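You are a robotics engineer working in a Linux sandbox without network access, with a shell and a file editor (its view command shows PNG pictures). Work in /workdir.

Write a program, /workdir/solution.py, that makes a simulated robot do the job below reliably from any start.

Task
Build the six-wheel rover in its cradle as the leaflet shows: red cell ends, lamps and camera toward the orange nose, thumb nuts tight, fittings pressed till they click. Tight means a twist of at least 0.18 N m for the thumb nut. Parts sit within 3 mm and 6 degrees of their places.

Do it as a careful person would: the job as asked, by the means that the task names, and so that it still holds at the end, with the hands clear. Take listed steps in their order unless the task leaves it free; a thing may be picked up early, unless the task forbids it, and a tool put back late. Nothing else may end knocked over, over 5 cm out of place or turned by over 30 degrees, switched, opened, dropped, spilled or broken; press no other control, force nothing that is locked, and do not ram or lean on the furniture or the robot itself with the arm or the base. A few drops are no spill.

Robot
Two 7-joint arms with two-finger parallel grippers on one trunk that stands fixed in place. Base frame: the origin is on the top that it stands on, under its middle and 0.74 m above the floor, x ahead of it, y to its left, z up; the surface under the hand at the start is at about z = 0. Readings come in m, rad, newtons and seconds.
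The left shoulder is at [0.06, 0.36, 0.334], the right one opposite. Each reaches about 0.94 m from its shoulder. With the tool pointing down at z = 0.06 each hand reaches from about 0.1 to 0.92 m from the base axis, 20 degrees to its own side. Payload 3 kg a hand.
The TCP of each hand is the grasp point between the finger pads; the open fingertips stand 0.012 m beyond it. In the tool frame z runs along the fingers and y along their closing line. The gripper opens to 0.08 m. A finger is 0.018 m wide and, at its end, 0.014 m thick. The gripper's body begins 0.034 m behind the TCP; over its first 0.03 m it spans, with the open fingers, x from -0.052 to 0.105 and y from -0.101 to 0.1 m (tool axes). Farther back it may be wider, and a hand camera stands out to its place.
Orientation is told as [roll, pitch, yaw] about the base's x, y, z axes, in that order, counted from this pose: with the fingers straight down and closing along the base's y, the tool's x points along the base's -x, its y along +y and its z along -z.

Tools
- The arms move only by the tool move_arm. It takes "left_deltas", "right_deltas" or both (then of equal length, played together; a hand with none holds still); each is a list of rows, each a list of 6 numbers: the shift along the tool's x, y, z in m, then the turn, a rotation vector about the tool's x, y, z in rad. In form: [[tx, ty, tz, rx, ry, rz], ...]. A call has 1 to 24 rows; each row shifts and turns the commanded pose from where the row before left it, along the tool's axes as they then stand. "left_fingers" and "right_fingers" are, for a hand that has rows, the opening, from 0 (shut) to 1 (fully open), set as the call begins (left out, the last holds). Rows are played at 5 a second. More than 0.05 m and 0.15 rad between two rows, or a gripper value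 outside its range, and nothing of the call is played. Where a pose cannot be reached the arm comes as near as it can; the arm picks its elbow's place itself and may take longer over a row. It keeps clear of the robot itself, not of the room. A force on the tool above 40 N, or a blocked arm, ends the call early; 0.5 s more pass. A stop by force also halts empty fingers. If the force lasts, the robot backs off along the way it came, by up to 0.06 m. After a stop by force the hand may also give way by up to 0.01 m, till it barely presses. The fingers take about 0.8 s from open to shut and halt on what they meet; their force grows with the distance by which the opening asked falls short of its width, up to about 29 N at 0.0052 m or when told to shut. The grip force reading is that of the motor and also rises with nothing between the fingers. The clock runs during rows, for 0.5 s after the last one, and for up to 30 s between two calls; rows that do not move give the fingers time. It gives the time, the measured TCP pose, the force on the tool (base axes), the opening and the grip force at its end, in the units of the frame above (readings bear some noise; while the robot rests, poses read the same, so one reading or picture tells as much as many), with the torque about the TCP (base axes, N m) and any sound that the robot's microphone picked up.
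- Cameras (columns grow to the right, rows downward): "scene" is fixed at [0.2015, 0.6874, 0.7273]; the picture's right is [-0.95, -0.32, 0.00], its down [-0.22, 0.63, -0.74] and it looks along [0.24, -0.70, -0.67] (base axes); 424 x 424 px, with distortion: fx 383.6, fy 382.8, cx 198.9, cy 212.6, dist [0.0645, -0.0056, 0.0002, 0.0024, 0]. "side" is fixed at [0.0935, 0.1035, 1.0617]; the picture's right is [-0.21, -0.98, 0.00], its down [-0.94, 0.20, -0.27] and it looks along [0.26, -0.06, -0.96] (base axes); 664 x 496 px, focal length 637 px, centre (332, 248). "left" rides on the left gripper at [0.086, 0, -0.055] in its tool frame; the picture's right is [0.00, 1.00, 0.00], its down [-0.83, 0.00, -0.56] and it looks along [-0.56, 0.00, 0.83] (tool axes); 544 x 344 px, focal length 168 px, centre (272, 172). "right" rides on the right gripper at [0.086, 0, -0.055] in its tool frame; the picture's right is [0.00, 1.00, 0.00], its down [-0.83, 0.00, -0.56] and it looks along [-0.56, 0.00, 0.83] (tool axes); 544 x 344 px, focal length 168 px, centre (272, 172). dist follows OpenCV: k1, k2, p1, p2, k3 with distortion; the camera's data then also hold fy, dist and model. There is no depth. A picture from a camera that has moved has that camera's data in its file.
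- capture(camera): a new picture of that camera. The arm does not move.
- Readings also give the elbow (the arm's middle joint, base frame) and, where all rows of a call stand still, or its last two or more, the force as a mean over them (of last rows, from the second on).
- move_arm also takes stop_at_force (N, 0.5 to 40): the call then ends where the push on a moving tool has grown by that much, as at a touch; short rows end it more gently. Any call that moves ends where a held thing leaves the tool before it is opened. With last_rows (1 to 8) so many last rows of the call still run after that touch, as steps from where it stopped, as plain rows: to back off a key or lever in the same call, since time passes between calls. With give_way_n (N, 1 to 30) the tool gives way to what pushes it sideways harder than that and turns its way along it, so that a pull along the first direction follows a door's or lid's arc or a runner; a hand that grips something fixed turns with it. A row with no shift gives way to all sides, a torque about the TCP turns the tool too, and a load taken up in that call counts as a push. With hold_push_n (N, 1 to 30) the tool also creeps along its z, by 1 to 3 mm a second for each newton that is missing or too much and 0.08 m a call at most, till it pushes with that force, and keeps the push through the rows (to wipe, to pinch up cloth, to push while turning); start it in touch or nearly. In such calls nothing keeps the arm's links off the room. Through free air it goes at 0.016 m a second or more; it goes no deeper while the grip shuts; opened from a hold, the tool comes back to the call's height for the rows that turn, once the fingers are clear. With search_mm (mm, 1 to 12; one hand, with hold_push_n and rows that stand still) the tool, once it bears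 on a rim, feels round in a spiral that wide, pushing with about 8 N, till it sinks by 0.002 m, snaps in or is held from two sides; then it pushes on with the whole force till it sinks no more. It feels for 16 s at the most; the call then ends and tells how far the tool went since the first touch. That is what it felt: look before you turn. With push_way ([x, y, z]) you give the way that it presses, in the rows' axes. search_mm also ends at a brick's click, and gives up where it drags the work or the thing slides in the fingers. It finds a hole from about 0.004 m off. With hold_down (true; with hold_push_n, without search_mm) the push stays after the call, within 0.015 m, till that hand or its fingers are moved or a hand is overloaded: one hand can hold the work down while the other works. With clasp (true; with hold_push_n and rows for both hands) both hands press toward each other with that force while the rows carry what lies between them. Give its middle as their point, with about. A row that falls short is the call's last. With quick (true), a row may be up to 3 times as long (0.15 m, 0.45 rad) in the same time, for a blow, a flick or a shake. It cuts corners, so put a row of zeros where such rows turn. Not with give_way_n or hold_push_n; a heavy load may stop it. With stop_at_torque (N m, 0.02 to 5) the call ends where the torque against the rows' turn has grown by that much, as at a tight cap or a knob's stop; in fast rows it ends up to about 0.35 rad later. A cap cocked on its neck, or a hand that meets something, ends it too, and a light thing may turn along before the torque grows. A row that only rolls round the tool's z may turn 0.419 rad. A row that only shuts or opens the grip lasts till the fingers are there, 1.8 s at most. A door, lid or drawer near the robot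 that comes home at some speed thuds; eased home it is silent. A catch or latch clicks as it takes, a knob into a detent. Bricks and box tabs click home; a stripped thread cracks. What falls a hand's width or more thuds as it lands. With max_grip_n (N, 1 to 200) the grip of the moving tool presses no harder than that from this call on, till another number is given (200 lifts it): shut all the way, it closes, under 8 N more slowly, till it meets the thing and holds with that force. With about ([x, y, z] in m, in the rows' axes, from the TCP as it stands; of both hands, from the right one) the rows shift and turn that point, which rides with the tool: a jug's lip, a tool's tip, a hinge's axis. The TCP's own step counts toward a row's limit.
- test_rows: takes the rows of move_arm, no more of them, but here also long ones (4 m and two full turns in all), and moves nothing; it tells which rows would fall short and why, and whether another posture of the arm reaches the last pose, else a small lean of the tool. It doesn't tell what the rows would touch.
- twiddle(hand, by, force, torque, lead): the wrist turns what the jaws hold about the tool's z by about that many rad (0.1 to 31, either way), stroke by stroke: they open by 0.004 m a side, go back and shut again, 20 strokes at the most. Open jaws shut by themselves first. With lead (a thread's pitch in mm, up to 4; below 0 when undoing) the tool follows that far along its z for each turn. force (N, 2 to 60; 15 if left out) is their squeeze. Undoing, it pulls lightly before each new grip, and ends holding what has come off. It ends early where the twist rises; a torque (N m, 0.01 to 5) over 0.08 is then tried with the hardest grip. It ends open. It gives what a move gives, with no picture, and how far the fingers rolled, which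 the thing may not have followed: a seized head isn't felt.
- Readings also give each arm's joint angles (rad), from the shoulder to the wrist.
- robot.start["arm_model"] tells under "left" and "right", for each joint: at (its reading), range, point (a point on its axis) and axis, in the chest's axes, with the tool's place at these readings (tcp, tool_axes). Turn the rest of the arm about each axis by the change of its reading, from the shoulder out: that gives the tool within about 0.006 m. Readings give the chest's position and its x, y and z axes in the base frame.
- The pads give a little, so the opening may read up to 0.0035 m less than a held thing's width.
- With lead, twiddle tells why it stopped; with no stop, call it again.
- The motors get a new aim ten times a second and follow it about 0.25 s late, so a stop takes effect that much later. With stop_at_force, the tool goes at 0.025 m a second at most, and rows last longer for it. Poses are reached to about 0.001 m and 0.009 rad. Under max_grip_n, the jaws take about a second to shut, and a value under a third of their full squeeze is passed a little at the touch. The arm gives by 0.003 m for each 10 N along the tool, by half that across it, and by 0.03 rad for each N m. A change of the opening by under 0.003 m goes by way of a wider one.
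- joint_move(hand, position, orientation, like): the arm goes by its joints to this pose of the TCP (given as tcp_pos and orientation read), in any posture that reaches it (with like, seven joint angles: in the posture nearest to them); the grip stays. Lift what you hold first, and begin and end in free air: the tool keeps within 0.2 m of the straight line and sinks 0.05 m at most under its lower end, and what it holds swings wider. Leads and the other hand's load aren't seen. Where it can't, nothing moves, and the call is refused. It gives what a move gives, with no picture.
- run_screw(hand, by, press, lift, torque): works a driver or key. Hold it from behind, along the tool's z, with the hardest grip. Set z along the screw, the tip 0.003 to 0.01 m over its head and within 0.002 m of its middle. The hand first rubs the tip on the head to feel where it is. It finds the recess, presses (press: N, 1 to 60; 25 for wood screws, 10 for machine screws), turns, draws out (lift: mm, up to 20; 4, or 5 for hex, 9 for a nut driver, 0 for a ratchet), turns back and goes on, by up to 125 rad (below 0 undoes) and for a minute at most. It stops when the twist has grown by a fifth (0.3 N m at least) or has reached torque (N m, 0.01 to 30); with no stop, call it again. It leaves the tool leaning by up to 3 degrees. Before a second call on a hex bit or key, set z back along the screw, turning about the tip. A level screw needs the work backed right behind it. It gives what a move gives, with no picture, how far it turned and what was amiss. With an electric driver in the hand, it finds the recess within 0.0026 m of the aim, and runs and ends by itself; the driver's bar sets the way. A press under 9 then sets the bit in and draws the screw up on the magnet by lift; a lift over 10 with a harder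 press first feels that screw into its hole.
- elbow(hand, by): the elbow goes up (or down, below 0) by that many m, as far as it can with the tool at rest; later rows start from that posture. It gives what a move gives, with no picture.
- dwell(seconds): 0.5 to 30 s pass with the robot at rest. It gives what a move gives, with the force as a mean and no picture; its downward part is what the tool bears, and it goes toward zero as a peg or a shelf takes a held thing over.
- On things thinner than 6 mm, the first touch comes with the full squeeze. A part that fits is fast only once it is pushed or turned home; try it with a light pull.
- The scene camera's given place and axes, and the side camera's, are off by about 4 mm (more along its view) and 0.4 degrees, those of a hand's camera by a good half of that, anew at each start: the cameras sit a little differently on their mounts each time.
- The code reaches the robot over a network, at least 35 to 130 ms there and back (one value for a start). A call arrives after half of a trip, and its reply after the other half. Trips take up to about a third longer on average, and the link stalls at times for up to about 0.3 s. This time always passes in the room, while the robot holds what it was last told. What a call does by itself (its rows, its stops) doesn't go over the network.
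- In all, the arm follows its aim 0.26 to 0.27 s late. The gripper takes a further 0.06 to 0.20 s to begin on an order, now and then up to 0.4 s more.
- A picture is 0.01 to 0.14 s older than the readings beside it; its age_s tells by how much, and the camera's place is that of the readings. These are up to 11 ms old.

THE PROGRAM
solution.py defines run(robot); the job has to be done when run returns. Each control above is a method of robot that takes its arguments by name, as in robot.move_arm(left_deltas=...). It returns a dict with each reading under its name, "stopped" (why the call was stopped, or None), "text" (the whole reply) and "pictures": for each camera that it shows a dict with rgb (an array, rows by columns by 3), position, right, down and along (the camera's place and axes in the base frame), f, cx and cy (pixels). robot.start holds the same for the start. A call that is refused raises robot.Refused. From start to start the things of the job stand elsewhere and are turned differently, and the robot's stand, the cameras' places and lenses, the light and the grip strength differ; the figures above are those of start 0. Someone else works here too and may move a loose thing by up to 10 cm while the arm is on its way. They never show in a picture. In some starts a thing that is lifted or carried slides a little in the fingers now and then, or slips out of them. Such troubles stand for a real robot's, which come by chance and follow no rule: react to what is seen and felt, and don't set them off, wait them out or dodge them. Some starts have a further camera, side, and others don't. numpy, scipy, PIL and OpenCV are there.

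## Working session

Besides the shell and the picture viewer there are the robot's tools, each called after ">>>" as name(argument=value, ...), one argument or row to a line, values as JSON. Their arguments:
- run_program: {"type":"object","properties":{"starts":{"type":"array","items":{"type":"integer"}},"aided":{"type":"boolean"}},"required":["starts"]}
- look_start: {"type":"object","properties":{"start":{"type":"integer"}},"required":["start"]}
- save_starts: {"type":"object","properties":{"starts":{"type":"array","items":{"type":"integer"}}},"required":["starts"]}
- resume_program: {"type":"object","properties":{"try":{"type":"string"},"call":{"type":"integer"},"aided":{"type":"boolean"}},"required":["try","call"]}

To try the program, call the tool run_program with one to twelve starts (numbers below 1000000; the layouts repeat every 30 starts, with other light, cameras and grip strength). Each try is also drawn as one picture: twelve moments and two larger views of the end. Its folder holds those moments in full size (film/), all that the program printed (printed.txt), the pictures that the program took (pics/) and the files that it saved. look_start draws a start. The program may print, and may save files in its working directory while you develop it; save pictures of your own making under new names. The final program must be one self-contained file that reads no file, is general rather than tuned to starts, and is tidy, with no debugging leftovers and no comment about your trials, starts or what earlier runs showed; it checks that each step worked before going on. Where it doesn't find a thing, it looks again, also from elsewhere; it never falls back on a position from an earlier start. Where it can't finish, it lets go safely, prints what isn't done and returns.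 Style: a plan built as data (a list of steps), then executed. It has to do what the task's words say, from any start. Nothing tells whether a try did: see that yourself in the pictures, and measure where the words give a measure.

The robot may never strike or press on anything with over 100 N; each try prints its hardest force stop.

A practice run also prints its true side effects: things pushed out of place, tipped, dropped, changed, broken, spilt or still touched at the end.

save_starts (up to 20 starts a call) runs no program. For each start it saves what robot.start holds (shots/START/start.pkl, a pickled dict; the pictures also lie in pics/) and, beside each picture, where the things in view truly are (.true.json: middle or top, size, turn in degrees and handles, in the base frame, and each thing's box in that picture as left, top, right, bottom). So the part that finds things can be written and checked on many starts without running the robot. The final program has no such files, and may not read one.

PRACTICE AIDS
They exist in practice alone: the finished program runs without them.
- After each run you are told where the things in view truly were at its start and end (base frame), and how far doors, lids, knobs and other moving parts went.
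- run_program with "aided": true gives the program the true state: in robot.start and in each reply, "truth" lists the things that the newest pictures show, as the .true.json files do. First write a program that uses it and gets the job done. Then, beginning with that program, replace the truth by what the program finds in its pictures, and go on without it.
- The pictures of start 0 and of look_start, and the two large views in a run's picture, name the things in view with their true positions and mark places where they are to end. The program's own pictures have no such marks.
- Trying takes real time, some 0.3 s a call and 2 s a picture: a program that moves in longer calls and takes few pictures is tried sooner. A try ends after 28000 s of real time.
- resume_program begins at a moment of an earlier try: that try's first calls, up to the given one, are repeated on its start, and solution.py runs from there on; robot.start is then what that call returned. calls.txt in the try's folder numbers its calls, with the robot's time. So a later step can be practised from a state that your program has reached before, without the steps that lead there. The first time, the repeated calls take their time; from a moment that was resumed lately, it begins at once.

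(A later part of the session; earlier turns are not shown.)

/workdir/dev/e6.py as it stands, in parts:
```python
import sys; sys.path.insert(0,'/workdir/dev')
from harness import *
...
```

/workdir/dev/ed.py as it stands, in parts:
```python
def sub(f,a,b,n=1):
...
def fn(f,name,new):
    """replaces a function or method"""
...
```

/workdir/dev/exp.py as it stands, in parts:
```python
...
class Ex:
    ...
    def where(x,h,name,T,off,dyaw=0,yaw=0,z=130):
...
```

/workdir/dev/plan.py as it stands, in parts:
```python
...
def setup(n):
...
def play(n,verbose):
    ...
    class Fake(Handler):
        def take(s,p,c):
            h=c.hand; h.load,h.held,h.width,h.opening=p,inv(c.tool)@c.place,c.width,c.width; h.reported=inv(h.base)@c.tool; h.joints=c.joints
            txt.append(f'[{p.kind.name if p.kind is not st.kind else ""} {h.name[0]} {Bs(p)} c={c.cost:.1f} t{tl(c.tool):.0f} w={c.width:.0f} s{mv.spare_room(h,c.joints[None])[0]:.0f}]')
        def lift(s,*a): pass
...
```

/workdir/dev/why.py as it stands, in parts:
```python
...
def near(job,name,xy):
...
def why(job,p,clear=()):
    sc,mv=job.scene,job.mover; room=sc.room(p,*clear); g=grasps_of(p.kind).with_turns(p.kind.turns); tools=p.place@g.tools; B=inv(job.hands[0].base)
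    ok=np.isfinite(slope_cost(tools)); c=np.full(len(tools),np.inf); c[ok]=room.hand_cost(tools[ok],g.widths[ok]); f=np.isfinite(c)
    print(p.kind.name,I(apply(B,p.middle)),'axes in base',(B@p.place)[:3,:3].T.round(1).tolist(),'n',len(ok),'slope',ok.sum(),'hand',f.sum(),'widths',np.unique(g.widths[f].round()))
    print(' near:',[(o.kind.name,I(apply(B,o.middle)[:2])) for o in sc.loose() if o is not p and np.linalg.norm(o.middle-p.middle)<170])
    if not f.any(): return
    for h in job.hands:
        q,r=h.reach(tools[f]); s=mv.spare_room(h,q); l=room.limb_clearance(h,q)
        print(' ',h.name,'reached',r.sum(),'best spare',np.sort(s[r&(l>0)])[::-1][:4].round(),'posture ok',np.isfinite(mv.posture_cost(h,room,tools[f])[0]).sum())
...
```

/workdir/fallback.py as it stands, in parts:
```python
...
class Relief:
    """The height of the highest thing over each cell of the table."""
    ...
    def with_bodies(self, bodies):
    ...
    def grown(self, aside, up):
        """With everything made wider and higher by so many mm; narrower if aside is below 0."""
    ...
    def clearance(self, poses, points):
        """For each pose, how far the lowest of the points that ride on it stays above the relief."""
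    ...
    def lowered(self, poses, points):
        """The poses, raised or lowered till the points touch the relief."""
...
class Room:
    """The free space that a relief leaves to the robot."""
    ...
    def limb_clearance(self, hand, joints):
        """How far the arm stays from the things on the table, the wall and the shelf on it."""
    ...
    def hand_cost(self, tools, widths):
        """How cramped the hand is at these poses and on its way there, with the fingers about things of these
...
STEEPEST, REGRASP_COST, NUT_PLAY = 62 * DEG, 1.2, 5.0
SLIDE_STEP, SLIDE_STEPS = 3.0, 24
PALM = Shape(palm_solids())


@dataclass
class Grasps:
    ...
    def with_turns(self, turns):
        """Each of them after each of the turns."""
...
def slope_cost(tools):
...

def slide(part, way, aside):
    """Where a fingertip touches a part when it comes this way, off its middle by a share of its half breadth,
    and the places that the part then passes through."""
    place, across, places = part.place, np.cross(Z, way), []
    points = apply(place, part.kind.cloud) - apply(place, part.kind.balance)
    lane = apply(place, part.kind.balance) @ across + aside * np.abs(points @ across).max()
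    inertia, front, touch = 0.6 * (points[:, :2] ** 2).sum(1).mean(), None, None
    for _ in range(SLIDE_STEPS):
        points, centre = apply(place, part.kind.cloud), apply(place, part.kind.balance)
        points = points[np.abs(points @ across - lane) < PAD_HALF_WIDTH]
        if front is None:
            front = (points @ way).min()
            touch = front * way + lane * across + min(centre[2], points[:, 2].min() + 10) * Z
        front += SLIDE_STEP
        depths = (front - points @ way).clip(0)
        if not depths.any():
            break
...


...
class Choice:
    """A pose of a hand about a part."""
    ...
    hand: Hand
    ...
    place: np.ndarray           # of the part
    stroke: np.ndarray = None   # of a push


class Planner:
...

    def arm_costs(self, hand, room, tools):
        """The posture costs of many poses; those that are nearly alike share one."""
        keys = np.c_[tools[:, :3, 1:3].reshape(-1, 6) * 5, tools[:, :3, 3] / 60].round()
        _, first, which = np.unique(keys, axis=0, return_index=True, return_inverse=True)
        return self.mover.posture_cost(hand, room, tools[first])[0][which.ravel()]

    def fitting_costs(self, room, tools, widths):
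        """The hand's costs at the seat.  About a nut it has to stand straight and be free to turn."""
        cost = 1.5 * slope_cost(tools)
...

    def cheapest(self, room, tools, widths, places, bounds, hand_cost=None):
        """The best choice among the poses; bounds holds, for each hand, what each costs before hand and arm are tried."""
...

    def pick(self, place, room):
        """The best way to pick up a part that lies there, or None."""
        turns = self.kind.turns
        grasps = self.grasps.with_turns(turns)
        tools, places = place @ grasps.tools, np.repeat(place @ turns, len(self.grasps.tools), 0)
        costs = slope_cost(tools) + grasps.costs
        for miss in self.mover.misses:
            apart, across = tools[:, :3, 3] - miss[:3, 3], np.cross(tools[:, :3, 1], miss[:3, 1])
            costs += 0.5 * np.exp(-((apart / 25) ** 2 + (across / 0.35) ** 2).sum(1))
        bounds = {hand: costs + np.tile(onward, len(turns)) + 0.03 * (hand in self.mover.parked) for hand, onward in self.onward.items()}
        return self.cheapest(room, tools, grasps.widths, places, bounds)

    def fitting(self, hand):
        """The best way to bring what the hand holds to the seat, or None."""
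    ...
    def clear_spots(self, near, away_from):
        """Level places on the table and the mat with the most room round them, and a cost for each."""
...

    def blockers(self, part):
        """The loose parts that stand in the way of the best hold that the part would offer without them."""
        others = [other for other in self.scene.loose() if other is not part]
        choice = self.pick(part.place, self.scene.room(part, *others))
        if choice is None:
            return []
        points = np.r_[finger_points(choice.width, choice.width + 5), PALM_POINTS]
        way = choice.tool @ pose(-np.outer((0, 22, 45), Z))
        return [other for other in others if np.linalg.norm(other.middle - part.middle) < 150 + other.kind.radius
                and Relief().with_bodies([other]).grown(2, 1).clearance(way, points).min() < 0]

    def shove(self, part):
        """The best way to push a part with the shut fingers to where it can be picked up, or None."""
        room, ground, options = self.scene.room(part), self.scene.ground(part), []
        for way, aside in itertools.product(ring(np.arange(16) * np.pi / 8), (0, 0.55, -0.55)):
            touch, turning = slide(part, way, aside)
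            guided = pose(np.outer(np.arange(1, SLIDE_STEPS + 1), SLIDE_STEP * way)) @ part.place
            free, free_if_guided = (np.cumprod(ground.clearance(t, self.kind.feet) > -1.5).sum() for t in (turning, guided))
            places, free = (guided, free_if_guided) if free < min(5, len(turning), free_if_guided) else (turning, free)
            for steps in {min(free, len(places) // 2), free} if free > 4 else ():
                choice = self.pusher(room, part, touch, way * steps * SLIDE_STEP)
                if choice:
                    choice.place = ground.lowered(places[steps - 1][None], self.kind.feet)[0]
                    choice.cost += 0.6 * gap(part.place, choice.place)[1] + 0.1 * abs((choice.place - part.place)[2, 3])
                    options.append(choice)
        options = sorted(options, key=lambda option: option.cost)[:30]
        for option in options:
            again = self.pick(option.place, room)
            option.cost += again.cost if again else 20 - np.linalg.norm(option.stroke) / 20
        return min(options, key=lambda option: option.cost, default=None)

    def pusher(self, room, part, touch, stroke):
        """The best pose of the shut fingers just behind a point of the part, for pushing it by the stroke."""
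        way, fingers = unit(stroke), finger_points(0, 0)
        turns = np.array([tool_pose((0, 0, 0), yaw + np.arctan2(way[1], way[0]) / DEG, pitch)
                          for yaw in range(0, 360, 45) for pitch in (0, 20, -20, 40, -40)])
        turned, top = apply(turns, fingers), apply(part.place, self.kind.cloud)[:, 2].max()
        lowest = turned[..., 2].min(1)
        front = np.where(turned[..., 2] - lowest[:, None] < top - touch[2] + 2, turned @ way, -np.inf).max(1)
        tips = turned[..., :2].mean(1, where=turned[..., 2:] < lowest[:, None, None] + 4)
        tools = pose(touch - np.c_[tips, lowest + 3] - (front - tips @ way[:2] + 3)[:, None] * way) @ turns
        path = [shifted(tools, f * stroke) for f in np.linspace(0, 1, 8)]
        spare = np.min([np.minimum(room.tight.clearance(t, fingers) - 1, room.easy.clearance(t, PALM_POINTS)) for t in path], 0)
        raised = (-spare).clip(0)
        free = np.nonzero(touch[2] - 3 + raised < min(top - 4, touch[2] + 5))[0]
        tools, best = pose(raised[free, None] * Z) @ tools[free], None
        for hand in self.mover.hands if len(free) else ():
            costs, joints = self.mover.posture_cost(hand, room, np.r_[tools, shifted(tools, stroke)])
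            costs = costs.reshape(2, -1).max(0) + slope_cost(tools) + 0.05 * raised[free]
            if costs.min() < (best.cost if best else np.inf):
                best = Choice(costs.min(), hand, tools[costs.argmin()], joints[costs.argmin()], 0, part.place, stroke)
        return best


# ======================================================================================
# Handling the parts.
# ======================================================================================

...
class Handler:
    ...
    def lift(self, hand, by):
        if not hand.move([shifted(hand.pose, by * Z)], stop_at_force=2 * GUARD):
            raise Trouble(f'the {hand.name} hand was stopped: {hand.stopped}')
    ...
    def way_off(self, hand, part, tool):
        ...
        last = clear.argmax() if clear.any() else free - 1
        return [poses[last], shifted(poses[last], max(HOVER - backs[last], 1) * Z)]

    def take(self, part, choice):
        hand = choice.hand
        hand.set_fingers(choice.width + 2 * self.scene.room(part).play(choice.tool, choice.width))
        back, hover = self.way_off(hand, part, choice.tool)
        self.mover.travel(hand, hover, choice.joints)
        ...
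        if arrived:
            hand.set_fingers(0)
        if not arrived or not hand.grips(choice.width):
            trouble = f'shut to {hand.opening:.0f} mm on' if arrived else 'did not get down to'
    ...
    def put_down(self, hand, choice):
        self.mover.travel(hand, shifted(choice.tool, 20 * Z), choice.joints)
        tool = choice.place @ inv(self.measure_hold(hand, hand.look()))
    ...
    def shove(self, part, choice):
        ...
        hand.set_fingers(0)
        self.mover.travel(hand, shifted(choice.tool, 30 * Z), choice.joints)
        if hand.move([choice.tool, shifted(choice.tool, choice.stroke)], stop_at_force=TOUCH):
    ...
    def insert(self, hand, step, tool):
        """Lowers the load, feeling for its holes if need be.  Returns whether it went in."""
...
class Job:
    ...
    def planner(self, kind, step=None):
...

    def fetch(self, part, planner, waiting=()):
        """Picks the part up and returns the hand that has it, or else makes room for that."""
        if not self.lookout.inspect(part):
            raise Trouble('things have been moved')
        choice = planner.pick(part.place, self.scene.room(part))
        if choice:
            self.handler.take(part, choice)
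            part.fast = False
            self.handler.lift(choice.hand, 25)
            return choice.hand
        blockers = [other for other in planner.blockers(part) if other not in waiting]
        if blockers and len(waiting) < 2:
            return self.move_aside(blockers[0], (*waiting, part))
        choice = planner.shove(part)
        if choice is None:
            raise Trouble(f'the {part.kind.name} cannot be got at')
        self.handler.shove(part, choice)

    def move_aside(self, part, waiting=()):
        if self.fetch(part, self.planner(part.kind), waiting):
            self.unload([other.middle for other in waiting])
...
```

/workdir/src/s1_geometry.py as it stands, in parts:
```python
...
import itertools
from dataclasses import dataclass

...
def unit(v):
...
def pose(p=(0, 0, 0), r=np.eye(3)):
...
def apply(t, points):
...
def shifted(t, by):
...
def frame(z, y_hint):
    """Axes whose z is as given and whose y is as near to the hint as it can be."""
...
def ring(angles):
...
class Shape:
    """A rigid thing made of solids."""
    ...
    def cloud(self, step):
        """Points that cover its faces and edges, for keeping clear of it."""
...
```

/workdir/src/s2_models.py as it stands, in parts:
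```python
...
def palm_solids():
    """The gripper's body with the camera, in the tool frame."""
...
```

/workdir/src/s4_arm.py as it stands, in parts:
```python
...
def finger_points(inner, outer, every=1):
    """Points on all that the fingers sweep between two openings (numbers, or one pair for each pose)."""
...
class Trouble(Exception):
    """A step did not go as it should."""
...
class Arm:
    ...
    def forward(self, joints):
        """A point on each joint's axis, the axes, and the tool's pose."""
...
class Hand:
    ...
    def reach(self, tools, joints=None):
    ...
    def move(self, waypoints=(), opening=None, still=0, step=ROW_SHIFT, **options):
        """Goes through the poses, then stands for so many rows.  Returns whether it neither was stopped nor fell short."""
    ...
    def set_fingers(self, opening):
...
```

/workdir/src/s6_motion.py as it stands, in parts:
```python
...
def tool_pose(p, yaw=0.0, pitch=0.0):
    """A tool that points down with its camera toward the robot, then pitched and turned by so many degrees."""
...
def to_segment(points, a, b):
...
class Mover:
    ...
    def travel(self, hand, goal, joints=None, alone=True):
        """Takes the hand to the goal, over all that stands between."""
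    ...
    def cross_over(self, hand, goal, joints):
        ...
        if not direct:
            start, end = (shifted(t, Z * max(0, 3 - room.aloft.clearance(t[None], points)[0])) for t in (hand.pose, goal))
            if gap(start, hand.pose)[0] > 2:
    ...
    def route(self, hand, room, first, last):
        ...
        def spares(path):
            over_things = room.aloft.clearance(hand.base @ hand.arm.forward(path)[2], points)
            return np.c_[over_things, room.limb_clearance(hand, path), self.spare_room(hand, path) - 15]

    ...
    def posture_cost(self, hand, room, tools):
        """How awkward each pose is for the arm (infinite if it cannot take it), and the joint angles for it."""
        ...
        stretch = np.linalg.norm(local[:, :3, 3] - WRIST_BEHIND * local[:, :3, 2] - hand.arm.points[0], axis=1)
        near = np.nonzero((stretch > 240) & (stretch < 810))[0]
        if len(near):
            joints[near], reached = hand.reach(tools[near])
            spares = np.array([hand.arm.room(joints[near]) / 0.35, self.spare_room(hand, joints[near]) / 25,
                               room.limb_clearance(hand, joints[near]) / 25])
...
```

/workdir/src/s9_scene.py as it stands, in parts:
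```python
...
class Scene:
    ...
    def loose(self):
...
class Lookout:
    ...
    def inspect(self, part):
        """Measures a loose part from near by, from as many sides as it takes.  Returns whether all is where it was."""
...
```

```bash
cd /workdir; cp -r src /tmp/src_bak1; cat > /tmp/p2.py <<'E'
import sys; sys.path.insert(0,'/workdir/dev')
from ed import *
fn('s6','spare_room','''
    def spare_room(self, hand, tools, arm_balls=()):
        """How much nearer the robot lets a hand, and balls on its arm, come to the arms' feet and columns, to the
        shoulder of the arm that waits and to the pole between them.  All in the robot's base frame."""
        balls = np.concatenate([apply(tools, HAND_BALLS[:, :3]), *arm_balls], 1)
        radii, own = np.r_[HAND_BALLS[:, 3], [55] * len(arm_balls)], hand.arm.points[0]
        other, flat = own * (1, -1, 1), np.array([1, 1, 0])
        capsules = [(shoulder * flat + 62 * Z, shoulder * flat + 113 * Z, 111) for shoulder in (own, other)]
        capsules += [(own * flat, own, 90), (other * flat, other, 80), (other - 80 * Y, other + 80 * Y, 75), (35 * X, 340 * Z - 75 * X, 38)]
        return np.min([(to_segment(balls, a, b) - radius - radii).min(1) for a, b, radius in capsules], 0)

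    def spare_in_posture(self, hand, joints):
        points, axes, tools = hand.arm.forward(joints)
        wrist = [points[:, 5:6] + 60 * side * axes[:, 5:6] for side in BOTH]
        forearm = [points[:, 3:4] + f * (points[:, 5:6] - points[:, 3:4]) for f in (0, 0.3, 0.55, 0.8)]
        return self.spare_room(hand, tools, wrist + forearm)

    def above(self, hand, tool, height):
        """The pose so much higher, and as much farther from the nearer foot as that takes."""
        local = inv(hand.base) @ tool
        foot = hand.arm.points[0] * (1, np.sign(local[1, 3] * hand.arm.points[0, 1]), 0)
        away = unit((local[:3, 3] - foot) * (1, 1, 0))
        poses = shifted(local, np.r_[[0 * Z], height * Z + np.outer(np.arange(0, 1.2 * height + 1, 3), away)])
        spare = self.spare_room(hand, poses)
        return hand.base @ poses[1 + np.argmax(spare[1:].clip(max=min(spare[0], 15)))]
''')
sub('s6','self.spare_room(hand, path) - 15','self.spare_in_posture(hand, path) - 15')
sub('s6','self.spare_room(hand, joints[near]) / 25','self.spare_in_posture(hand, joints[near]) / 25')
sub('s6','start, end = (shifted(t, Z * max(0, 3 - room.aloft.clearance(t[None], points)[0])) for t in (hand.pose, goal))',
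 'start, end = (self.above(hand, t, max(0, 3 - room.aloft.clearance(t[None], points)[0])) for t in (hand.pose, goal))')
sub('s11','hand.move([shifted(hand.pose, by * Z)], stop_at_force=2 * GUARD)','hand.move([self.mover.above(hand, hand.pose, by)], stop_at_force=2 * GUARD)')
sub('s11','shifted(poses[last], max(HOVER - backs[last], 1) * Z)]','self.mover.above(hand, poses[last], max(HOVER - backs[last], 1))]')
sub('s11','self.mover.travel(hand, shifted(choice.tool, 30 * Z), choice.joints)','self.mover.travel(hand, self.mover.above(hand, choice.tool, 30), choice.joints)')
sub('s11','self.mover.travel(hand, shifted(choice.tool, 20 * Z), choice.joints)','self.mover.travel(hand, self.mover.above(hand, choice.tool, 20), choice.joints)')
fn('s10','arm_costs','''
    def arm_costs(self, hand, room, tools):
        """The posture costs of many poses; those that are nearly alike share one."""
        spare = self.mover.spare_room(hand, inv(hand.base) @ tools).clip(-1, 30)
        keys = np.c_[tools[:, :3, 1:3].reshape(-1, 6) * 5, tools[:, :3, 3] / 60, np.floor(spare / 8)].round()
        _, first, which = np.unique(keys, axis=0, return_index=True, return_inverse=True)
        return self.mover.posture_cost(hand, room, tools[first])[0][which.ravel()]
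''')
sub('s6','''        near = np.nonzero((stretch > 240) & (stretch < 810))[0]
''','''        near = np.nonzero((stretch > 240) & (stretch < 810) & (self.spare_room(hand, local) > 0))[0]
''')
fn('s10','shove','''
    def shove(self, part):
        """The best way to push a part with the shut fingers to where it can be picked up, or toward that; or None."""
        room, ground, options = self.scene.room(part), self.scene.ground(part), []
        for way, aside in itertools.product(ring(np.arange(16) * np.pi / 8), (0, 0.55, -0.55)):
            touch, turning = slide(part, way, aside)
            guided = pose(np.outer(np.arange(1, SLIDE_STEPS + 1), SLIDE_STEP * way)) @ part.place
            free, free_if_guided = (np.cumprod(ground.clearance(t, self.kind.feet) > -1.5).sum() for t in (turning, guided))
            places, free = (guided, free_if_guided) if free < min(5, len(turning), free_if_guided) else (turning, free)
            for steps in sorted({min(free, share * len(places) // 3) for share in (1, 2, 3)}) if free > 4 else ():
                choice = self.pusher(room, part, touch, way * steps * SLIDE_STEP)
                if choice is None:
                    break
                choice.place = ground.lowered(places[steps - 1][None], self.kind.feet)[0]
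                choice.cost += 0.6 * gap(part.place, choice.place)[1] + 0.1 * abs((choice.place - part.place)[2, 3])
                options.append(choice)
        open_space = np.array([spot for spot, _ in self.clear_spots(part.middle, ())] + [0 * Z])
        options = sorted(options, key=lambda option: option.cost)[:40]
        for option in options:
            again = self.pick(option.place, room)
            option.cost += again.cost if again else 20 + np.linalg.norm(open_space - apply(option.place, self.kind.middle), axis=1).min() / 10
        return min(options, key=lambda option: option.cost, default=None)
''')
fn('s10','pusher','''
    def pusher(self, room, part, touch, stroke):
        """The best pose of the shut fingers just behind a point of the part, for pushing it by the stroke; or None."""
        def along_stroke(relief, tools, points):
            return np.min([relief.clearance(shifted(tools, share * stroke), points) for share in np.linspace(0, 1, 8)], 0)

        def cramped(tools, _):
            cost = np.full(len(tools), np.inf)
            free = np.nonzero(along_stroke(room.easy, tools, PALM_POINTS[::13]) > 0)[0]
            free = free[np.minimum(along_stroke(room.easy, tools[free], PALM_POINTS), along_stroke(room.tight, tools[free], fingers)) > 0]
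            cost[free] = 0
            return cost

        way, fingers = unit(stroke), finger_points(0, 0)
        tips, top = fingers[fingers[:, 2] > PAD_BACK][::2], apply(part.place, self.kind.cloud)[:, 2].max()
        turns = pose(r=rot(Z * np.arctan2(way[1], way[0]))) @ PUSHING_TURNS
        turned = apply(turns, fingers[::2])
        lowest = turned[..., 2].min(1)
        front = np.where(turned[..., 2] - lowest[:, None] < top - touch[2] + 2, turned @ way, -np.inf).max(1)
        ends = turned[..., :2].mean(1, where=turned[..., 2:] < lowest[:, None, None] + 4)
        tools = pose(touch - np.c_[ends, lowest + 3] - (front - ends @ way[:2] + 3)[:, None] * way) @ turns
        raised = (1.2 - along_stroke(room.tight, tools, tips)).clip(0)
        costs = np.where(touch[2] - 3 + raised < min(top - 4, touch[2] + 5), slope_cost(tools) + 0.05 * raised, np.inf)
        choice = self.cheapest(room, pose(np.outer(raised, Z)) @ tools, 0 * costs, tools, dict.fromkeys(self.mover.hands, costs), cramped, stroke)
        return choice
''')
fn('s10','cheapest','''
    def cheapest(self, room, tools, widths, places, bounds, hand_cost=None, stroke=None):
        """The best choice among the poses; bounds holds, for each hand, what each costs before hand and arm are tried.

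        With a stroke, the arm has to follow that too."""
        least, best = np.min(list(bounds.values()), 0), None
        order = np.argsort(least)[:np.isfinite(least).sum()]
        for batch in np.array_split(order, len(order) // 250 + 1):
            if not len(batch) or (best and least[batch[0]] > best.cost - 0.1):
                break
            cramped = (hand_cost or room.hand_cost)(tools[batch], widths[batch])
            for hand, bound in bounds.items():
                total = bound[batch] + cramped
                free = np.nonzero(total < (best.cost if best else np.inf))[0]
                if stroke is not None:
                    total[free] += 0.5 * self.arm_costs(hand, room, shifted(tools[batch[free]], stroke))
                few = free[np.argsort(total[free] + self.arm_costs(hand, room, tools[batch[free]]))[:6]]
                cost, joints = self.mover.posture_cost(hand, room, tools[batch[few]])
                for c, k, q in zip(cost + total[few], batch[few], joints):
                    if c < (best.cost if best else np.inf):
                        best = Choice(c, hand, tools[k], q, widths[k], places[k], stroke)
        return best
''')
sub('s10','''PALM = Shape(palm_solids())
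''','''PALM = Shape(palm_solids())
PUSHING_TURNS = np.array([pose(r=rot(axis * lean * DEG)) @ tool_pose((0, 0, 0), yaw) for lean, count in ((0, 1), (17, 6), (33, 10), (47, 12))
                          for axis in ring(np.arange(count) * 2 * np.pi / count) for yaw in range(0, 360, 18)])
''')
E
python /tmp/p2.py; sed -i 's/mv.spare_room(/mv.spare_in_posture(/' dev/plan.py dev/why.py
(timeout 550 python dev/plan.py q 20 2 4 > /tmp/o1.txt 2>&1 &  timeout 550 python dev/plan.py q 1 8 9  > /tmp/o2.txt 2>&1; wait); cat /tmp/o1.txt /tmp/o2.txt
```

```text
/workdir/src/s10_planning.py:309: RuntimeWarning: invalid value encountered in multiply
  choice = self.cheapest(room, pose(np.outer(raised, Z)) @ tools, 0 * costs, tools, dict.fromkeys(self.mover.hands, costs), cramped, stroke)
 20 cell 8s SHOVE cell l [538, 338]->[562, 339] c=3.3 t33 [ l [562, 339] c=2.8 t23 w=64 s179] put [540, 457] t5 [ l [540, 457] c=0.4 t10 w=18 s162] fit 0.3 t10
 20 yellow wheel 2s TROUBLE the yellow wheel cannot be got at FAILED
20 0200001900000200000 27s
 2 cell 8s SHOVE cell r [363, 379]->[369, 331] c=0.6 t33 [ r [369, 331] c=0.2 t3 w=18 s106] fit 0.0 t0
 2 cell 6s SHOVE cell r [230, 413]->[208, 423] c=26.9 t17 TROUBLE the cell cannot be got at FAILED
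 2 yellow wheel 4s [ l [654, 372] c=6.1 t30 w=18 s182] put [134, 131] t35 [ r [134, 131] c=4.4 t5 w=18 s29] put [131, 86] t40 [ r [131, 86] c=3.0 t20 w=18 s23] put [170, 167] t25 [ r [170, 167] c=0.9 t25 w=18 s24] fit 0.5 t20
 2 lamp bar 89s SHOVE lamp bar l [232, 33]->[165, 10] c=24.5 t17 SHOVE lamp bar r [165, 10]->[157, -61] c=24.0 t0 SHOVE lamp bar l [157, -61]->[121, -126] c=24.5 t0 SHOVE lamp bar l [121, -126]->[145, -57] c=25.0 t17 SHOVE lamp bar l [145, -57]->[143, -129] c=25.5 t17 SHOVE lamp bar l [143, -129]->[174, -64] c=26.9 t0 SHOVE lamp bar l [174, -64]->[153, -133] c=25.5 t0 FAILED
2 1900001319000000000 115s
 4 lamp bar 4s SHOVE lamp bar r [560, -202]->[598, -251] c=1.1 t33 [ r [598, -251] c=0.1 t2 w=56 s182] fit 0.0 t0
4 0200010011001000000 17s
/workdir/src/s10_planning.py:309: RuntimeWarning: invalid value encountered in multiply
  choice = self.cheapest(room, pose(np.outer(raised, Z)) @ tools, 0 * costs, tools, dict.fromkeys(self.mover.hands, costs), cramped, stroke)
 1 yellow wheel 9s SHOVE yellow wheel r [243, 377]->[231, 351] c=1.6 t33 [ r [231, 351] c=0.5 t13 w=34 s31] fit 0.2 t10
1 0100000100000000000 24s
 8 yellow wheel 9s SHOVE yellow wheel r [231, 393]->[250, 418] c=1.8 t33 [ r [250, 418] c=1.0 t9 w=18 s13] fit 0.4 t0
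8 0002201100001000000 23s
 9 cell 2s TROUBLE the cell cannot be got at FAILED
9 0900001010000000000 11s
```

```bash
cd /workdir; cat > /tmp/g7.py <<'E'
import sys; sys.path.insert(0,'/workdir/dev')
from why import *
for n,name,xy in((20,'yellow wheel',(170,424)),(2,'cell',(231,414)),(9,'cell',(150,400))):
    job=setup(n); sc,mv=job.scene,job.mover; p=near(job,name,xy); print('--',n); sc.parts=[p]; pl=job.planner(p.kind); B=inv(job.hands[0].base)
    room,ground=sc.room(p),sc.ground(p)
    def cheapest(room,tools,widths,places,bounds,hand_cost=None,stroke=None):
        ok=np.isfinite(bounds[job.hands[0]]); t=tools[ok]; c=np.isfinite(hand_cost(t,0)) if len(t) else []; t=t[c]; s=f'low {ok.sum()} clear {len(t)}'
        if len(t):
            for h in job.hands:
                sp=mv.spare_room(h,B@t); q,r=h.reach(t); a=mv.spare_in_posture(h,q); l=room.limb_clearance(h,q)
                s+=f' | {h.name[0]} hand {sp.max():.0f} n{(sp>0).sum()} reach {(r&(sp>0)).sum()} arm {a[r].max(initial=-99):.0f} limb {(r&(a>0)&(l>0)).sum()}'
        print('   ',s)
    pl.cheapest=cheapest
    for way in ring(np.arange(8)*np.pi/4):
        touch,turning=slide(p,way,0); guided=pose(np.outer(np.arange(1,SLIDE_STEPS+1),SLIDE_STEP*way))@p.place
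        f=[int(np.cumprod(ground.clearance(t,p.kind.feet)>-1.5).sum()) for t in (turning,guided)]
        print((B[:3,:3]@way)[:2].round(1),I(apply(B,touch)),f,end=''); pl.pusher(room,p,touch,way*20)
E
python -W ignore /tmp/g7.py
```

```text
-- 20
[ 0. -1.] [182, 447, 20] [24, 24]    low 446 clear 0
[ 0.7 -0.7] [153, 447, 20] [24, 24]    low 580 clear 0
[1. 0.] [141, 419, 20] [19, 20]    low 10 clear 0
[0.7 0.7] [161, 398, 20] [23, 24]    low 125 clear 0
[-0.  1.] [182, 388, 20] [19, 18]    low 580 clear 5 | l hand -10 n0 reach 0 arm -10 limb 0 | r hand -10 n0 reach 0 arm -10 limb 0
[-0.7  0.7] [193, 407, 20] [24, 24]    low 580 clear 12 | l hand 4 n3 reach 1 arm 1 limb 1 | r hand 4 n3 reach 2 arm -1 limb 0
[-1. -0.] [199, 419, 20] [24, 24]    low 580 clear 6 | l hand 16 n4 reach 1 arm 2 limb 1 | r hand 16 n4 reach 3 arm -2 limb 0
[-0.7 -0.7] [203, 440, 20] [24, 24]    low 580 clear 0
-- 2
[ 0. -1.] [230, 423, 19] [24, 24]    low 226 clear 0
[ 0.7 -0.7] [216, 427, 19] [11, 12]    low 580 clear 0
[1. 0.] [197, 413, 18] [9, 9]    low 580 clear 0
[0.7 0.7] [218, 401, 19] [11, 13]    low 580 clear 2 | l hand -17 n0 reach 0 arm -27 limb 0 | r hand -17 n0 reach 0 arm -17 limb 0
[-0.  1.] [230, 404, 19] [10, 10]    low 580 clear 10 | l hand 5 n1 reach 1 arm 5 limb 1 | r hand 5 n1 reach 1 arm 5 limb 1
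[-0.7  0.7] [247, 397, 19] [24, 24]    low 580 clear 19 | l hand 30 n12 reach 6 arm 30 limb 6 | r hand 30 n12 reach 12 arm 30 limb 9
[-1. -0.] [263, 413, 18] [24, 24]    low 580 clear 7 | l hand 34 n7 reach 7 arm 14 limb 7 | r hand 33 n7 reach 7 arm 13 limb 6
[-0.7 -0.7] [242, 426, 19] [24, 24]    low 146 clear 0
-- 9
[ 0. -1.] [198, 406, 14] [24, 24]    low 580 clear 1 | l hand -11 n0 reach 0 arm -99 limb 0 | r hand -11 n0 reach 0 arm -70 limb 0
[ 0.7 -0.7] [189, 403, 14] [9, 9]    low 580 clear 0
[1. 0.] [165, 394, 11] [6, 6]    low 246 clear 0
[0.7 0.7] [175, 371, 12] [8, 9]    low 517 clear 0
[-0.  1.] [198, 381, 14] [22, 24]    low 580 clear 8 | l hand -6 n0 reach 0 arm -99 limb 0 | r hand -6 n0 reach 0 arm -6 limb 0
[-0.7  0.7] [207, 385, 14] [24, 24]    low 580 clear 6 | l hand 17 n3 reach 0 arm -99 limb 0 | r hand 17 n3 reach 3 arm 7 limb 2
[-1. -0.] [231, 394, 11] [24, 24]    low 580 clear 7 | l hand 7 n3 reach 1 arm 4 limb 1 | r hand 7 n3 reach 3 arm 7 limb 2
[-0.7 -0.7] [221, 417, 12] [24, 24]    low 420 clear 1 | l hand -82 n0 reach 0 arm -99 limb 0 | r hand -72 n0 reach 0 arm -72 limb 0
```

```bash
cd /workdir; cat > /tmp/p3.py <<'E'
import sys; sys.path.insert(0,'/workdir/dev')
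from ed import *
sub('s10','''        choice = self.cheapest(room, pose(np.outer(raised, Z)) @ tools, 0 * costs, tools, dict.fromkeys(self.mover.hands, costs), cramped, stroke)
        return choice''','''        tools = shifted(tools, np.outer(raised, Z))
        return self.cheapest(room, tools, np.zeros(len(tools)), tools, dict.fromkeys(self.mover.hands, costs), cramped, stroke)''')
sub('s10','''    stroke: np.ndarray = None   # of a push
''','''    stroke: np.ndarray = None   # of a push
    skew: float = 0.0           # by which the part turns into line as the fingers shut
''')
sub('s10','''def slide(part, way, aside):''','''def span(width, skew):
    """The opening that a part of this width takes up when it lies askew between the pads."""
    return (width + (2 * PAD_HALF_WIDTH + 10) * abs(np.sin(skew))) / np.cos(skew)


def slide(part, way, aside):''')
fn('s10','pick','''
    def pick(self, place, room, skew=0.0):
        """The best way to pick up a part that lies there, or None."""
        def cramped(tools, widths):
            return np.where(span(widths, skew) < FULL_OPENING - 3, room.hand_cost(tools, span(widths, skew)), np.inf)

        turns = self.kind.turns
        grasps = self.grasps.with_turns(turns)
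        tools, places = place @ grasps.tools, np.repeat(place @ turns, len(self.grasps.tools), 0)
        costs = slope_cost(tools) + grasps.costs
        if skew:
            swings = pose(tools[:, :3, 3], rot(skew * Z)) @ pose(-tools[:, :3, 3])
            tools, places, possible = swings @ tools, swings @ places, np.nonzero(np.isfinite(costs))[0]
            costs[possible[self.scene.bare.clearance(places[possible], self.kind.feet) < -5]] = np.inf
        for miss in self.mover.misses:
            apart, across = tools[:, :3, 3] - miss[:3, 3], np.cross(tools[:, :3, 1], miss[:3, 1])
            costs += 0.5 * np.exp(-((apart / 25) ** 2 + (across / 0.35) ** 2).sum(1))
        bounds = {hand: costs + np.tile(onward, len(turns)) + 0.03 * (hand in self.mover.parked) for hand, onward in self.onward.items()}
        return self.cheapest(room, tools, grasps.widths, places, bounds, cramped)

    def pick_askew(self, part, room):
        """The best way to pick a part up with the fingers not square to it, or None.  The part is in the room."""
        choices = {skew: self.pick(part.place, room, skew) for skew in SKEWS}
        choices = [replace(choice, skew=skew, cost=choice.cost + 1.5 * abs(skew)) for skew, choice in choices.items() if choice]
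        return min(choices, key=lambda choice: choice.cost, default=None)
''')
sub('s10','''SLIDE_STEP, SLIDE_STEPS = 3.0, 24
''','''SLIDE_STEP, SLIDE_STEPS = 3.0, 24
SKEWS = np.outer(BOTH, (12, 24, 36, 46)).ravel() * DEG
''')
sub('s1','from dataclasses import dataclass','from dataclasses import dataclass, replace')
fn('s10','blockers','''
    def blockers(self, part):
        """The loose parts that stand in the way of the best hold that the part would offer without them."""
        others = [other for other in self.scene.loose() if other is not part]
        choice = self.pick(part.place, self.scene.room(part, *others)) or self.pick_askew(part, self.scene.room(*others))
        if choice is None:
            return []
        points = np.r_[finger_points(choice.width, span(choice.width, choice.skew) + 5), PALM_POINTS]
        way = choice.tool @ pose(-np.outer((0, 22, 45), Z))
        return [other for other in others if np.linalg.norm(other.middle - part.middle) < 150 + other.kind.radius
                and Relief().with_bodies([other]).grown(2, 1).clearance(way, points).min() < 0]
''')
sub('s10','''        open_space = np.array([spot for spot, _ in self.clear_spots(part.middle, ())] + [0 * Z])
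        options = sorted(options, key=lambda option: option.cost)[:40]
        for option in options:
            again = self.pick(option.place, room)
            option.cost += again.cost if again else 20 + np.linalg.norm(open_space - apply(option.place, self.kind.middle), axis=1).min() / 10
        return min(options, key=lambda option: option.cost, default=None)
''','''        options = sorted(options, key=lambda option: option.cost)[:40]
        for option in options:
            again, inward = self.pick(option.place, room), np.linalg.norm(part.middle) - np.linalg.norm(apply(option.place, self.kind.middle))
            option.cost += again.cost if again else 20 - inward / 20 if inward > 10 else np.inf
        return min((option for option in options if np.isfinite(option.cost)), key=lambda option: option.cost, default=None)
''')
sub('s11','''        hand.set_fingers(choice.width + 2 * self.scene.room(part).play(choice.tool, choice.width))
''','''        width = span(choice.width, choice.skew)
        hand.set_fingers(width + 2 * self.scene.room(part).play(choice.tool, width))
''')
fn('s12','fetch','''
    def fetch(self, part, planner, waiting=()):
        """Picks the part up and returns the hand that has it, or else makes room for that."""
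        if not self.lookout.inspect(part):
            raise Trouble('things have been moved')
        choice = planner.pick(part.place, self.scene.room(part))
        if choice is None:
            blockers = [other for other in planner.blockers(part) if other not in waiting]
            if blockers and len(waiting) < 2:
                return self.move_aside(blockers[0], (*waiting, part))
            choice = planner.pick_askew(part, self.scene.room()) or planner.shove(part)
        if choice is None:
            raise Trouble(f'the {part.kind.name} cannot be got at')
        if choice.stroke is not None:
            return self.handler.shove(part, choice)
        self.handler.take(part, choice)
        part.fast = False
        self.handler.lift(choice.hand, 25)
        return choice.hand
''')
E
python /tmp/p3.py; sed -i 's/ w={c.width:.0f} s{/ w={c.width:.0f}{" SKEW %.0f"%(c.skew\/DEG) if c.skew else ""} s{/; s/or .SHOVE. in s/or "SHOVE" in s or "SKEW" in s/' dev/plan.py
(timeout 550 python dev/plan.py q 20 4 1 > /tmp/o1.txt 2>&1 &  timeout 550 python dev/plan.py q 8 9 2 > /tmp/o2.txt 2>&1; wait); cat /tmp/o1.txt /tmp/o2.txt | cut -c1-420
```

```text
 20 cell 9s SHOVE cell l [538, 338]->[562, 339] c=3.3 t33 [ l [562, 339] c=2.8 t23 w=64 s179] put [540, 457] t5 [ l [540, 457] c=0.4 t10 w=18 s162] fit 0.3 t10
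 20 yellow wheel 3s TROUBLE the yellow wheel cannot be got at FAILED
20 0200001900000200000 28s
 4 lamp bar 5s SHOVE lamp bar r [560, -202]->[598, -251] c=1.1 t33 [ r [598, -251] c=0.1 t2 w=56 s182] fit 0.0 t0
4 0200010011001000000 18s
 1 yellow wheel 1s [ r [243, 377] c=2.7 t19 w=18 SKEW -36 s1] fit 0.4 t10
1 0100000000000000000 10s
 8 yellow wheel 1s [ r [231, 393] c=2.7 t41 w=57 SKEW -24 s24] fit 1.1 t40
8 0002200100001000000 21s
 9 cell 3s TROUBLE the cell cannot be got at FAILED
9 0900001010000000000 13s
 2 cell 9s SHOVE cell r [363, 379]->[369, 331] c=0.6 t33 [ r [369, 331] c=0.2 t3 w=18 s106] fit 0.0 t0
 2 cell 5s TROUBLE the cell cannot be got at FAILED
 2 yellow wheel 4s [ l [654, 372] c=6.1 t30 w=18 s182] put [134, 131] t35 [ r [134, 131] c=4.4 t5 w=18 s29] put [131, 86] t40 [ r [131, 86] c=3.0 t20 w=18 s23] put [170, 167] t25 [ r [170, 167] c=0.9 t25 w=18 s24] fit 0.5 t20
 2 lamp bar 4s TROUBLE the lamp bar cannot be got at FAILED
2 1900001319000000000 30s
```

```bash
cd /workdir; cat > /tmp/g8.py <<'E'
import sys; sys.path.insert(0,'/workdir/dev')
from why import *
for n,name,xy in((20,'yellow wheel',(170,424)),(2,'cell',(231,414)),(9,'cell',(150,400))):
    job=setup(n); sc,mv=job.scene,job.mover; p=near(job,name,xy); print('--',n); sc.parts=[p]; pl=job.planner(p.kind); B=inv(job.hands[0].base)
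    room=sc.room(); r2=sc.room(p); nobot=Room(sc.bare.with_bodies([p]),[]); 
    def cheapest(room,tools,widths,places,bounds,hand_cost=None,stroke=None):
        ok=np.isfinite(bounds[job.hands[0]]); t=tools[ok]; w=widths[ok]; sp=mv.spare_room(job.hands[1],B@t); t,w,sp=t[sp>-4],w[sp>-4],sp[sp>-4]
        pal=room.tight.clearance(t,PALM_POINTS); s=f'ok {ok.sum()} spare {len(t)} palm {(pal>0).sum()} (best {pal.max(initial=-99):.0f}) '
        t,w=t[pal>0],w[pal>0]; s+=f'back {np.all([room.tight.clearance(t@pose(-b*Z),PALM_POINTS)>0 for b in (22,45)],0).sum()} nopart {np.isfinite(r2.hand_cost(t,span(w,skew))).sum()}'
        t=t[np.isfinite(hand_cost(t,w))]; s+=f' all {len(t)}'
        if len(t):
            for h in job.hands:
                sp=mv.spare_room(h,B@t); q,r=h.reach(t); a=mv.spare_in_posture(h,q); l=room.limb_clearance(h,q)
                s+=f' | {h.name[0]} hand {sp.max():.0f} n{(sp>0).sum()} reach {(r&(sp>0)).sum()} arm {a[r].max(initial=-99):.0f} limb {(r&(a>0)&(l>0)).sum()}'
        print('   ',round(skew/DEG),s)
    pl.cheapest=cheapest
    for skew in SKEWS: pl.pick(p.place,room,skew)
E
python -W ignore /tmp/g8.py
```

```text
-- 20
    12 ok 544 spare 65 palm 0 (best -16) back 0 nopart 0 all 0
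    24 ok 544 spare 80 palm 0 (best -21) back 0 nopart 0 all 0
    36 ok 544 spare 67 palm 0 (best -21) back 0 nopart 0 all 0
    46 ok 544 spare 67 palm 0 (best -21) back 0 nopart 0 all 0
    -12 ok 544 spare 31 palm 1 (best 8) back 1 nopart 1 all 0
    -24 ok 544 spare 31 palm 1 (best 0) back 1 nopart 1 all 1 | l hand 10 n1 reach 0 arm -99 limb 0 | r hand 10 n1 reach 0 arm -99 limb 0
    -36 ok 544 spare 31 palm 3 (best 20) back 3 nopart 3 all 3 | l hand 10 n1 reach 0 arm -99 limb 0 | r hand 10 n1 reach 0 arm -99 limb 0
    -46 ok 544 spare 31 palm 5 (best 9) back 5 nopart 5 all 5 | l hand 14 n3 reach 0 arm -99 limb 0 | r hand 14 n3 reach 0 arm -99 limb 0
-- 2
    12 ok 5395 spare 1738 palm 0 (best -6) back 0 nopart 0 all 0
    24 ok 5395 spare 1522 palm 6 (best 7) back 6 nopart 0 all 0
    36 ok 5395 spare 1531 palm 2 (best 12) back 2 nopart 0 all 0
    46 ok 5103 spare 1935 palm 2 (best 8) back 2 nopart 0 all 0
    -12 ok 5395 spare 2628 palm 2 (best 0) back 2 nopart 0 all 0
    -24 ok 5395 spare 2605 palm 0 (best -2) back 0 nopart 0 all 0
    -36 ok 5395 spare 2338 palm 0 (best -2) back 0 nopart 0 all 0
    -46 ok 5394 spare 2143 palm 0 (best -2) back 0 nopart 0 all 0
-- 9
    12 ok 5134 spare 634 palm 2 (best 6) back 2 nopart 0 all 0
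    24 ok 5134 spare 705 palm 0 (best -0) back 0 nopart 0 all 0
    36 ok 5134 spare 761 palm 0 (best -21) back 0 nopart 0 all 0
    46 ok 5134 spare 690 palm 0 (best -30) back 0 nopart 0 all 0
    -12 ok 5134 spare 624 palm 9 (best 9) back 9 nopart 2 all 0
    -24 ok 5134 spare 629 palm 0 (best -9) back 0 nopart 0 all 0
    -36 ok 5134 spare 620 palm 0 (best -8) back 0 nopart 0 all 0
    -46 ok 5134 spare 742 palm 0 (best -6) back 0 nopart 0 all 0
```

```bash
cd /workdir; cat > /tmp/p4.py <<'E'
import sys; sys.path.insert(0,'/workdir/dev')
from ed import *
sub('s10','''    skew: float = 0.0           # by which the part turns into line as the fingers shut
''','')
fn('s10','span',''); fn('s10','pick_askew','')
sub('s10','''SKEWS = np.outer(BOTH, (12, 24, 36, 46)).ravel() * DEG
''','')
sub('s1','from dataclasses import dataclass, replace','from dataclasses import dataclass')
fn('s10','pick','''
    def pick(self, place, room):
        """The best way to pick up a part that lies there, or None."""
        turns = self.kind.turns
        grasps = self.grasps.with_turns(turns)
        tools, places = place @ grasps.tools, np.repeat(place @ turns, len(self.grasps.tools), 0)
        costs = slope_cost(tools) + grasps.costs
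        for miss in self.mover.misses:
            apart, across = tools[:, :3, 3] - miss[:3, 3], np.cross(tools[:, :3, 1], miss[:3, 1])
            costs += 0.5 * np.exp(-((apart / 25) ** 2 + (across / 0.35) ** 2).sum(1))
        bounds = {hand: costs + np.tile(onward, len(turns)) + 0.03 * (hand in self.mover.parked) for hand, onward in self.onward.items()}
        return self.cheapest(room, tools, grasps.widths, places, bounds)
''')
sub('s10',' or self.pick_askew(part, self.scene.room(*others))','')
sub('s10','span(choice.width, choice.skew) + 5','choice.width + 5')
sub('s11','''        width = span(choice.width, choice.skew)
        hand.set_fingers(width + 2 * self.scene.room(part).play(choice.tool, width))
''','''        hand.set_fingers(choice.width + 2 * self.scene.room(part).play(choice.tool, choice.width))
''')
sub('s10','''    def shove(self, part):
        """The best way to push a part with the shut fingers to where it can be picked up, or toward that; or None."""
''','''    def shove(self, part, hands):
        """The best way to push a part to where it can be picked up, or toward that; or None.

        One of the hands does so with its shut fingers, or the only one with what it holds."""
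''')
sub('s10','self.pusher(room, part, touch, way * steps * SLIDE_STEP)','self.pusher(hands, room, part, touch, way * steps * SLIDE_STEP)')
fn('s10','pusher','''
    def pusher(self, hands, room, part, touch, stroke):
        """The best pose of a hand just behind a point of the part, for pushing it by the stroke; or None."""
        def along_stroke(relief, tools, points):
            return np.min([relief.clearance(shifted(tools, share * stroke), points) for share in np.linspace(0, 1, 8)], 0)

        def cramped(tools, _):
            free = np.arange(len(tools))
            for relief, chosen in ((room.easy, PALM_POINTS[::13]), (room.easy, PALM_POINTS), (room.tight, points)):
                free = free[along_stroke(relief, tools[free], chosen) > 0]
            return np.where(np.isin(np.arange(len(tools)), free), 0, np.inf)

        way, top = unit(stroke), apply(part.place, self.kind.cloud)[:, 2].max()
        points = hands[0].points(palm=False) if hands[0].load else finger_points(0, 0)
        turns = pose(r=rot(Z * np.arctan2(way[1], way[0]))) @ PUSHING_TURNS
        turned = apply(turns, points)
        lowest = turned[..., 2].min(1)
        front = np.where(turned[..., 2] - lowest[:, None] < top - touch[2] + 2, turned @ way, -np.inf).max(1)
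        tips = turned[..., :2].mean(1, where=turned[..., 2:] < lowest[:, None, None] + 4)
        tools = pose(touch - np.c_[tips, lowest + 3] - (front - tips @ way[:2] + 3)[:, None] * way) @ turns
        raised = (1.2 - along_stroke(room.tight, tools, points[points[:, 2] > points[:, 2].max() - 17])).clip(0)
        costs = np.where(touch[2] - 3 + raised < min(top - 4, touch[2] + 5), slope_cost(tools) + 0.05 * raised, np.inf)
        tools = shifted(tools, np.outer(raised, Z))
        return self.cheapest(room, tools, np.zeros(len(tools)), tools, dict.fromkeys(hands, costs), cramped, stroke)
''')
fn('s4','points','''
    def points(self, palm=True):
        """Points on the hand and on what it holds, in the tool frame."""
        load = [apply(self.held, self.load.shape.cloud(5))] if self.load else []
        return np.concatenate([finger_points(self.opening, self.opening)] + load + [PALM_POINTS] * palm)
''')
sub('s11','''        hand.set_fingers(0)
        self.mover.travel(hand, self.mover.above(hand, choice.tool, 30)''','''        if not hand.load:
            hand.set_fingers(0)
        self.mover.travel(hand, self.mover.above(hand, choice.tool, 30)''')
fn('s12','fetch','''
    def fetch(self, part, planner, waiting=()):
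        """Picks the part up and returns the hand that has it, or else makes room for that."""
        if not self.lookout.inspect(part):
            raise Trouble('things have been moved')
        choice = planner.pick(part.place, self.scene.room(part))
        if choice is None:
            return self.make_room(part, planner, (*waiting, part))
        self.handler.take(part, choice)
        part.fast = False
        self.handler.lift(choice.hand, 25)
        return choice.hand

    def make_room(self, part, planner, waiting):
        """Takes away what is in the way of the part, or pushes the part into the open: where no finger gets, with the mast."""
        others = [other for other in self.scene.loose() if other not in waiting and len(waiting) < 3]
        blockers = [other for other in planner.blockers(part) if other in others]
        if blockers:
            return self.move_aside(blockers[0], waiting)
        choice, mast = planner.shove(part, self.hands), next((other for other in others if other.kind is MAST), None)
        if choice is None and mast:
            hand = self.fetch(mast, self.planner(MAST), waiting)
            if hand is None:
                return
            choice = planner.shove(part, [hand])
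        if choice is None:
            raise Trouble(f'the {part.kind.name} cannot be got at')
        self.handler.shove(part, choice)
''')
E
python /tmp/p4.py; sed -i 's/{" SKEW %.0f"%(c.skew\/DEG) if c.skew else ""}//' dev/plan.py
(timeout 550 python dev/plan.py q 20 4 1 > /tmp/o1.txt 2>&1 &  timeout 550 python dev/plan.py q 8 9 2 > /tmp/o2.txt 2>&1; wait); cat /tmp/o1.txt /tmp/o2.txt | cut -c1-420
```

```text
 20 cell 7s SHOVE cell l [538, 338]->[528, 335] c=3.3 t33 [ l [528, 335] c=2.9 t20 w=18 s129] fit 0.5 t20
 20 yellow wheel 34s [mast l [450, -80] c=0.0 t0 w=11 s182] SHOVE yellow wheel l [171, 424]->[159, 372] c=19.1 t47 put [393, -104] t0 [mast l [393, -104] c=0.0 t0 w=11 s182] SHOVE yellow wheel l [159, 372]->[171, 298] c=3.4 t47 put [393, -104] t0 [ r [171, 298] c=1.8 t30 w=18 s8] fit 0.8 t30
20 0100001200000200000 58s
 4 lamp bar 5s SHOVE lamp bar r [560, -202]->[598, -251] c=1.2 t33 [ r [598, -251] c=0.1 t2 w=56 s182] fit 0.0 t0
4 0200010011001000000 18s
 1 yellow wheel 10s SHOVE yellow wheel r [243, 377]->[231, 351] c=1.6 t33 [ r [231, 351] c=0.5 t13 w=34 s31] fit 0.2 t10
1 0100000100000000000 20s
 8 yellow wheel 10s SHOVE yellow wheel r [231, 393]->[250, 418] c=1.8 t33 [ r [250, 418] c=1.0 t9 w=18 s13] fit 0.4 t0
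8 0002201100001000000 30s
 9 cell 22s [mast l [500, -130] c=0.1 t0 w=11 s182] SHOVE cell l [198, 394]->[196, 354] c=20.4 t33 put [485, -142] t0 [mast l [485, -142] c=0.0 t0 w=11 s182] TROUBLE the cell cannot be got at FAILED
9 0900001010000000000 31s
 2 cell 8s SHOVE cell r [363, 379]->[369, 331] c=0.6 t33 [ r [369, 331] c=0.2 t3 w=18 s106] fit 0.0 t0
 2 cell 23s [mast l [499, -130] c=0.0 t0 w=11 s182] SHOVE cell l [230, 413]->[232, 342] c=2.8 t47 put [503, -196] t0 [ r [232, 342] c=1.9 t7 w=18 s8] fit 0.1 t10
 2 yellow wheel 4s [ l [654, 372] c=6.1 t30 w=18 s182] put [134, 131] t35 [ r [134, 131] c=4.4 t5 w=18 s29] put [131, 86] t40 [ r [131, 86] c=3.0 t20 w=18 s23] put [170, 167] t25 [ r [170, 167] c=0.9 t25 w=18 s24] fit 0.5 t20
 2 lamp bar 12s [mast l [503, -196] c=0.0 t0 w=11 s182] TROUBLE the lamp bar cannot be got at FAILED
2 1100001319000000000 55s
```

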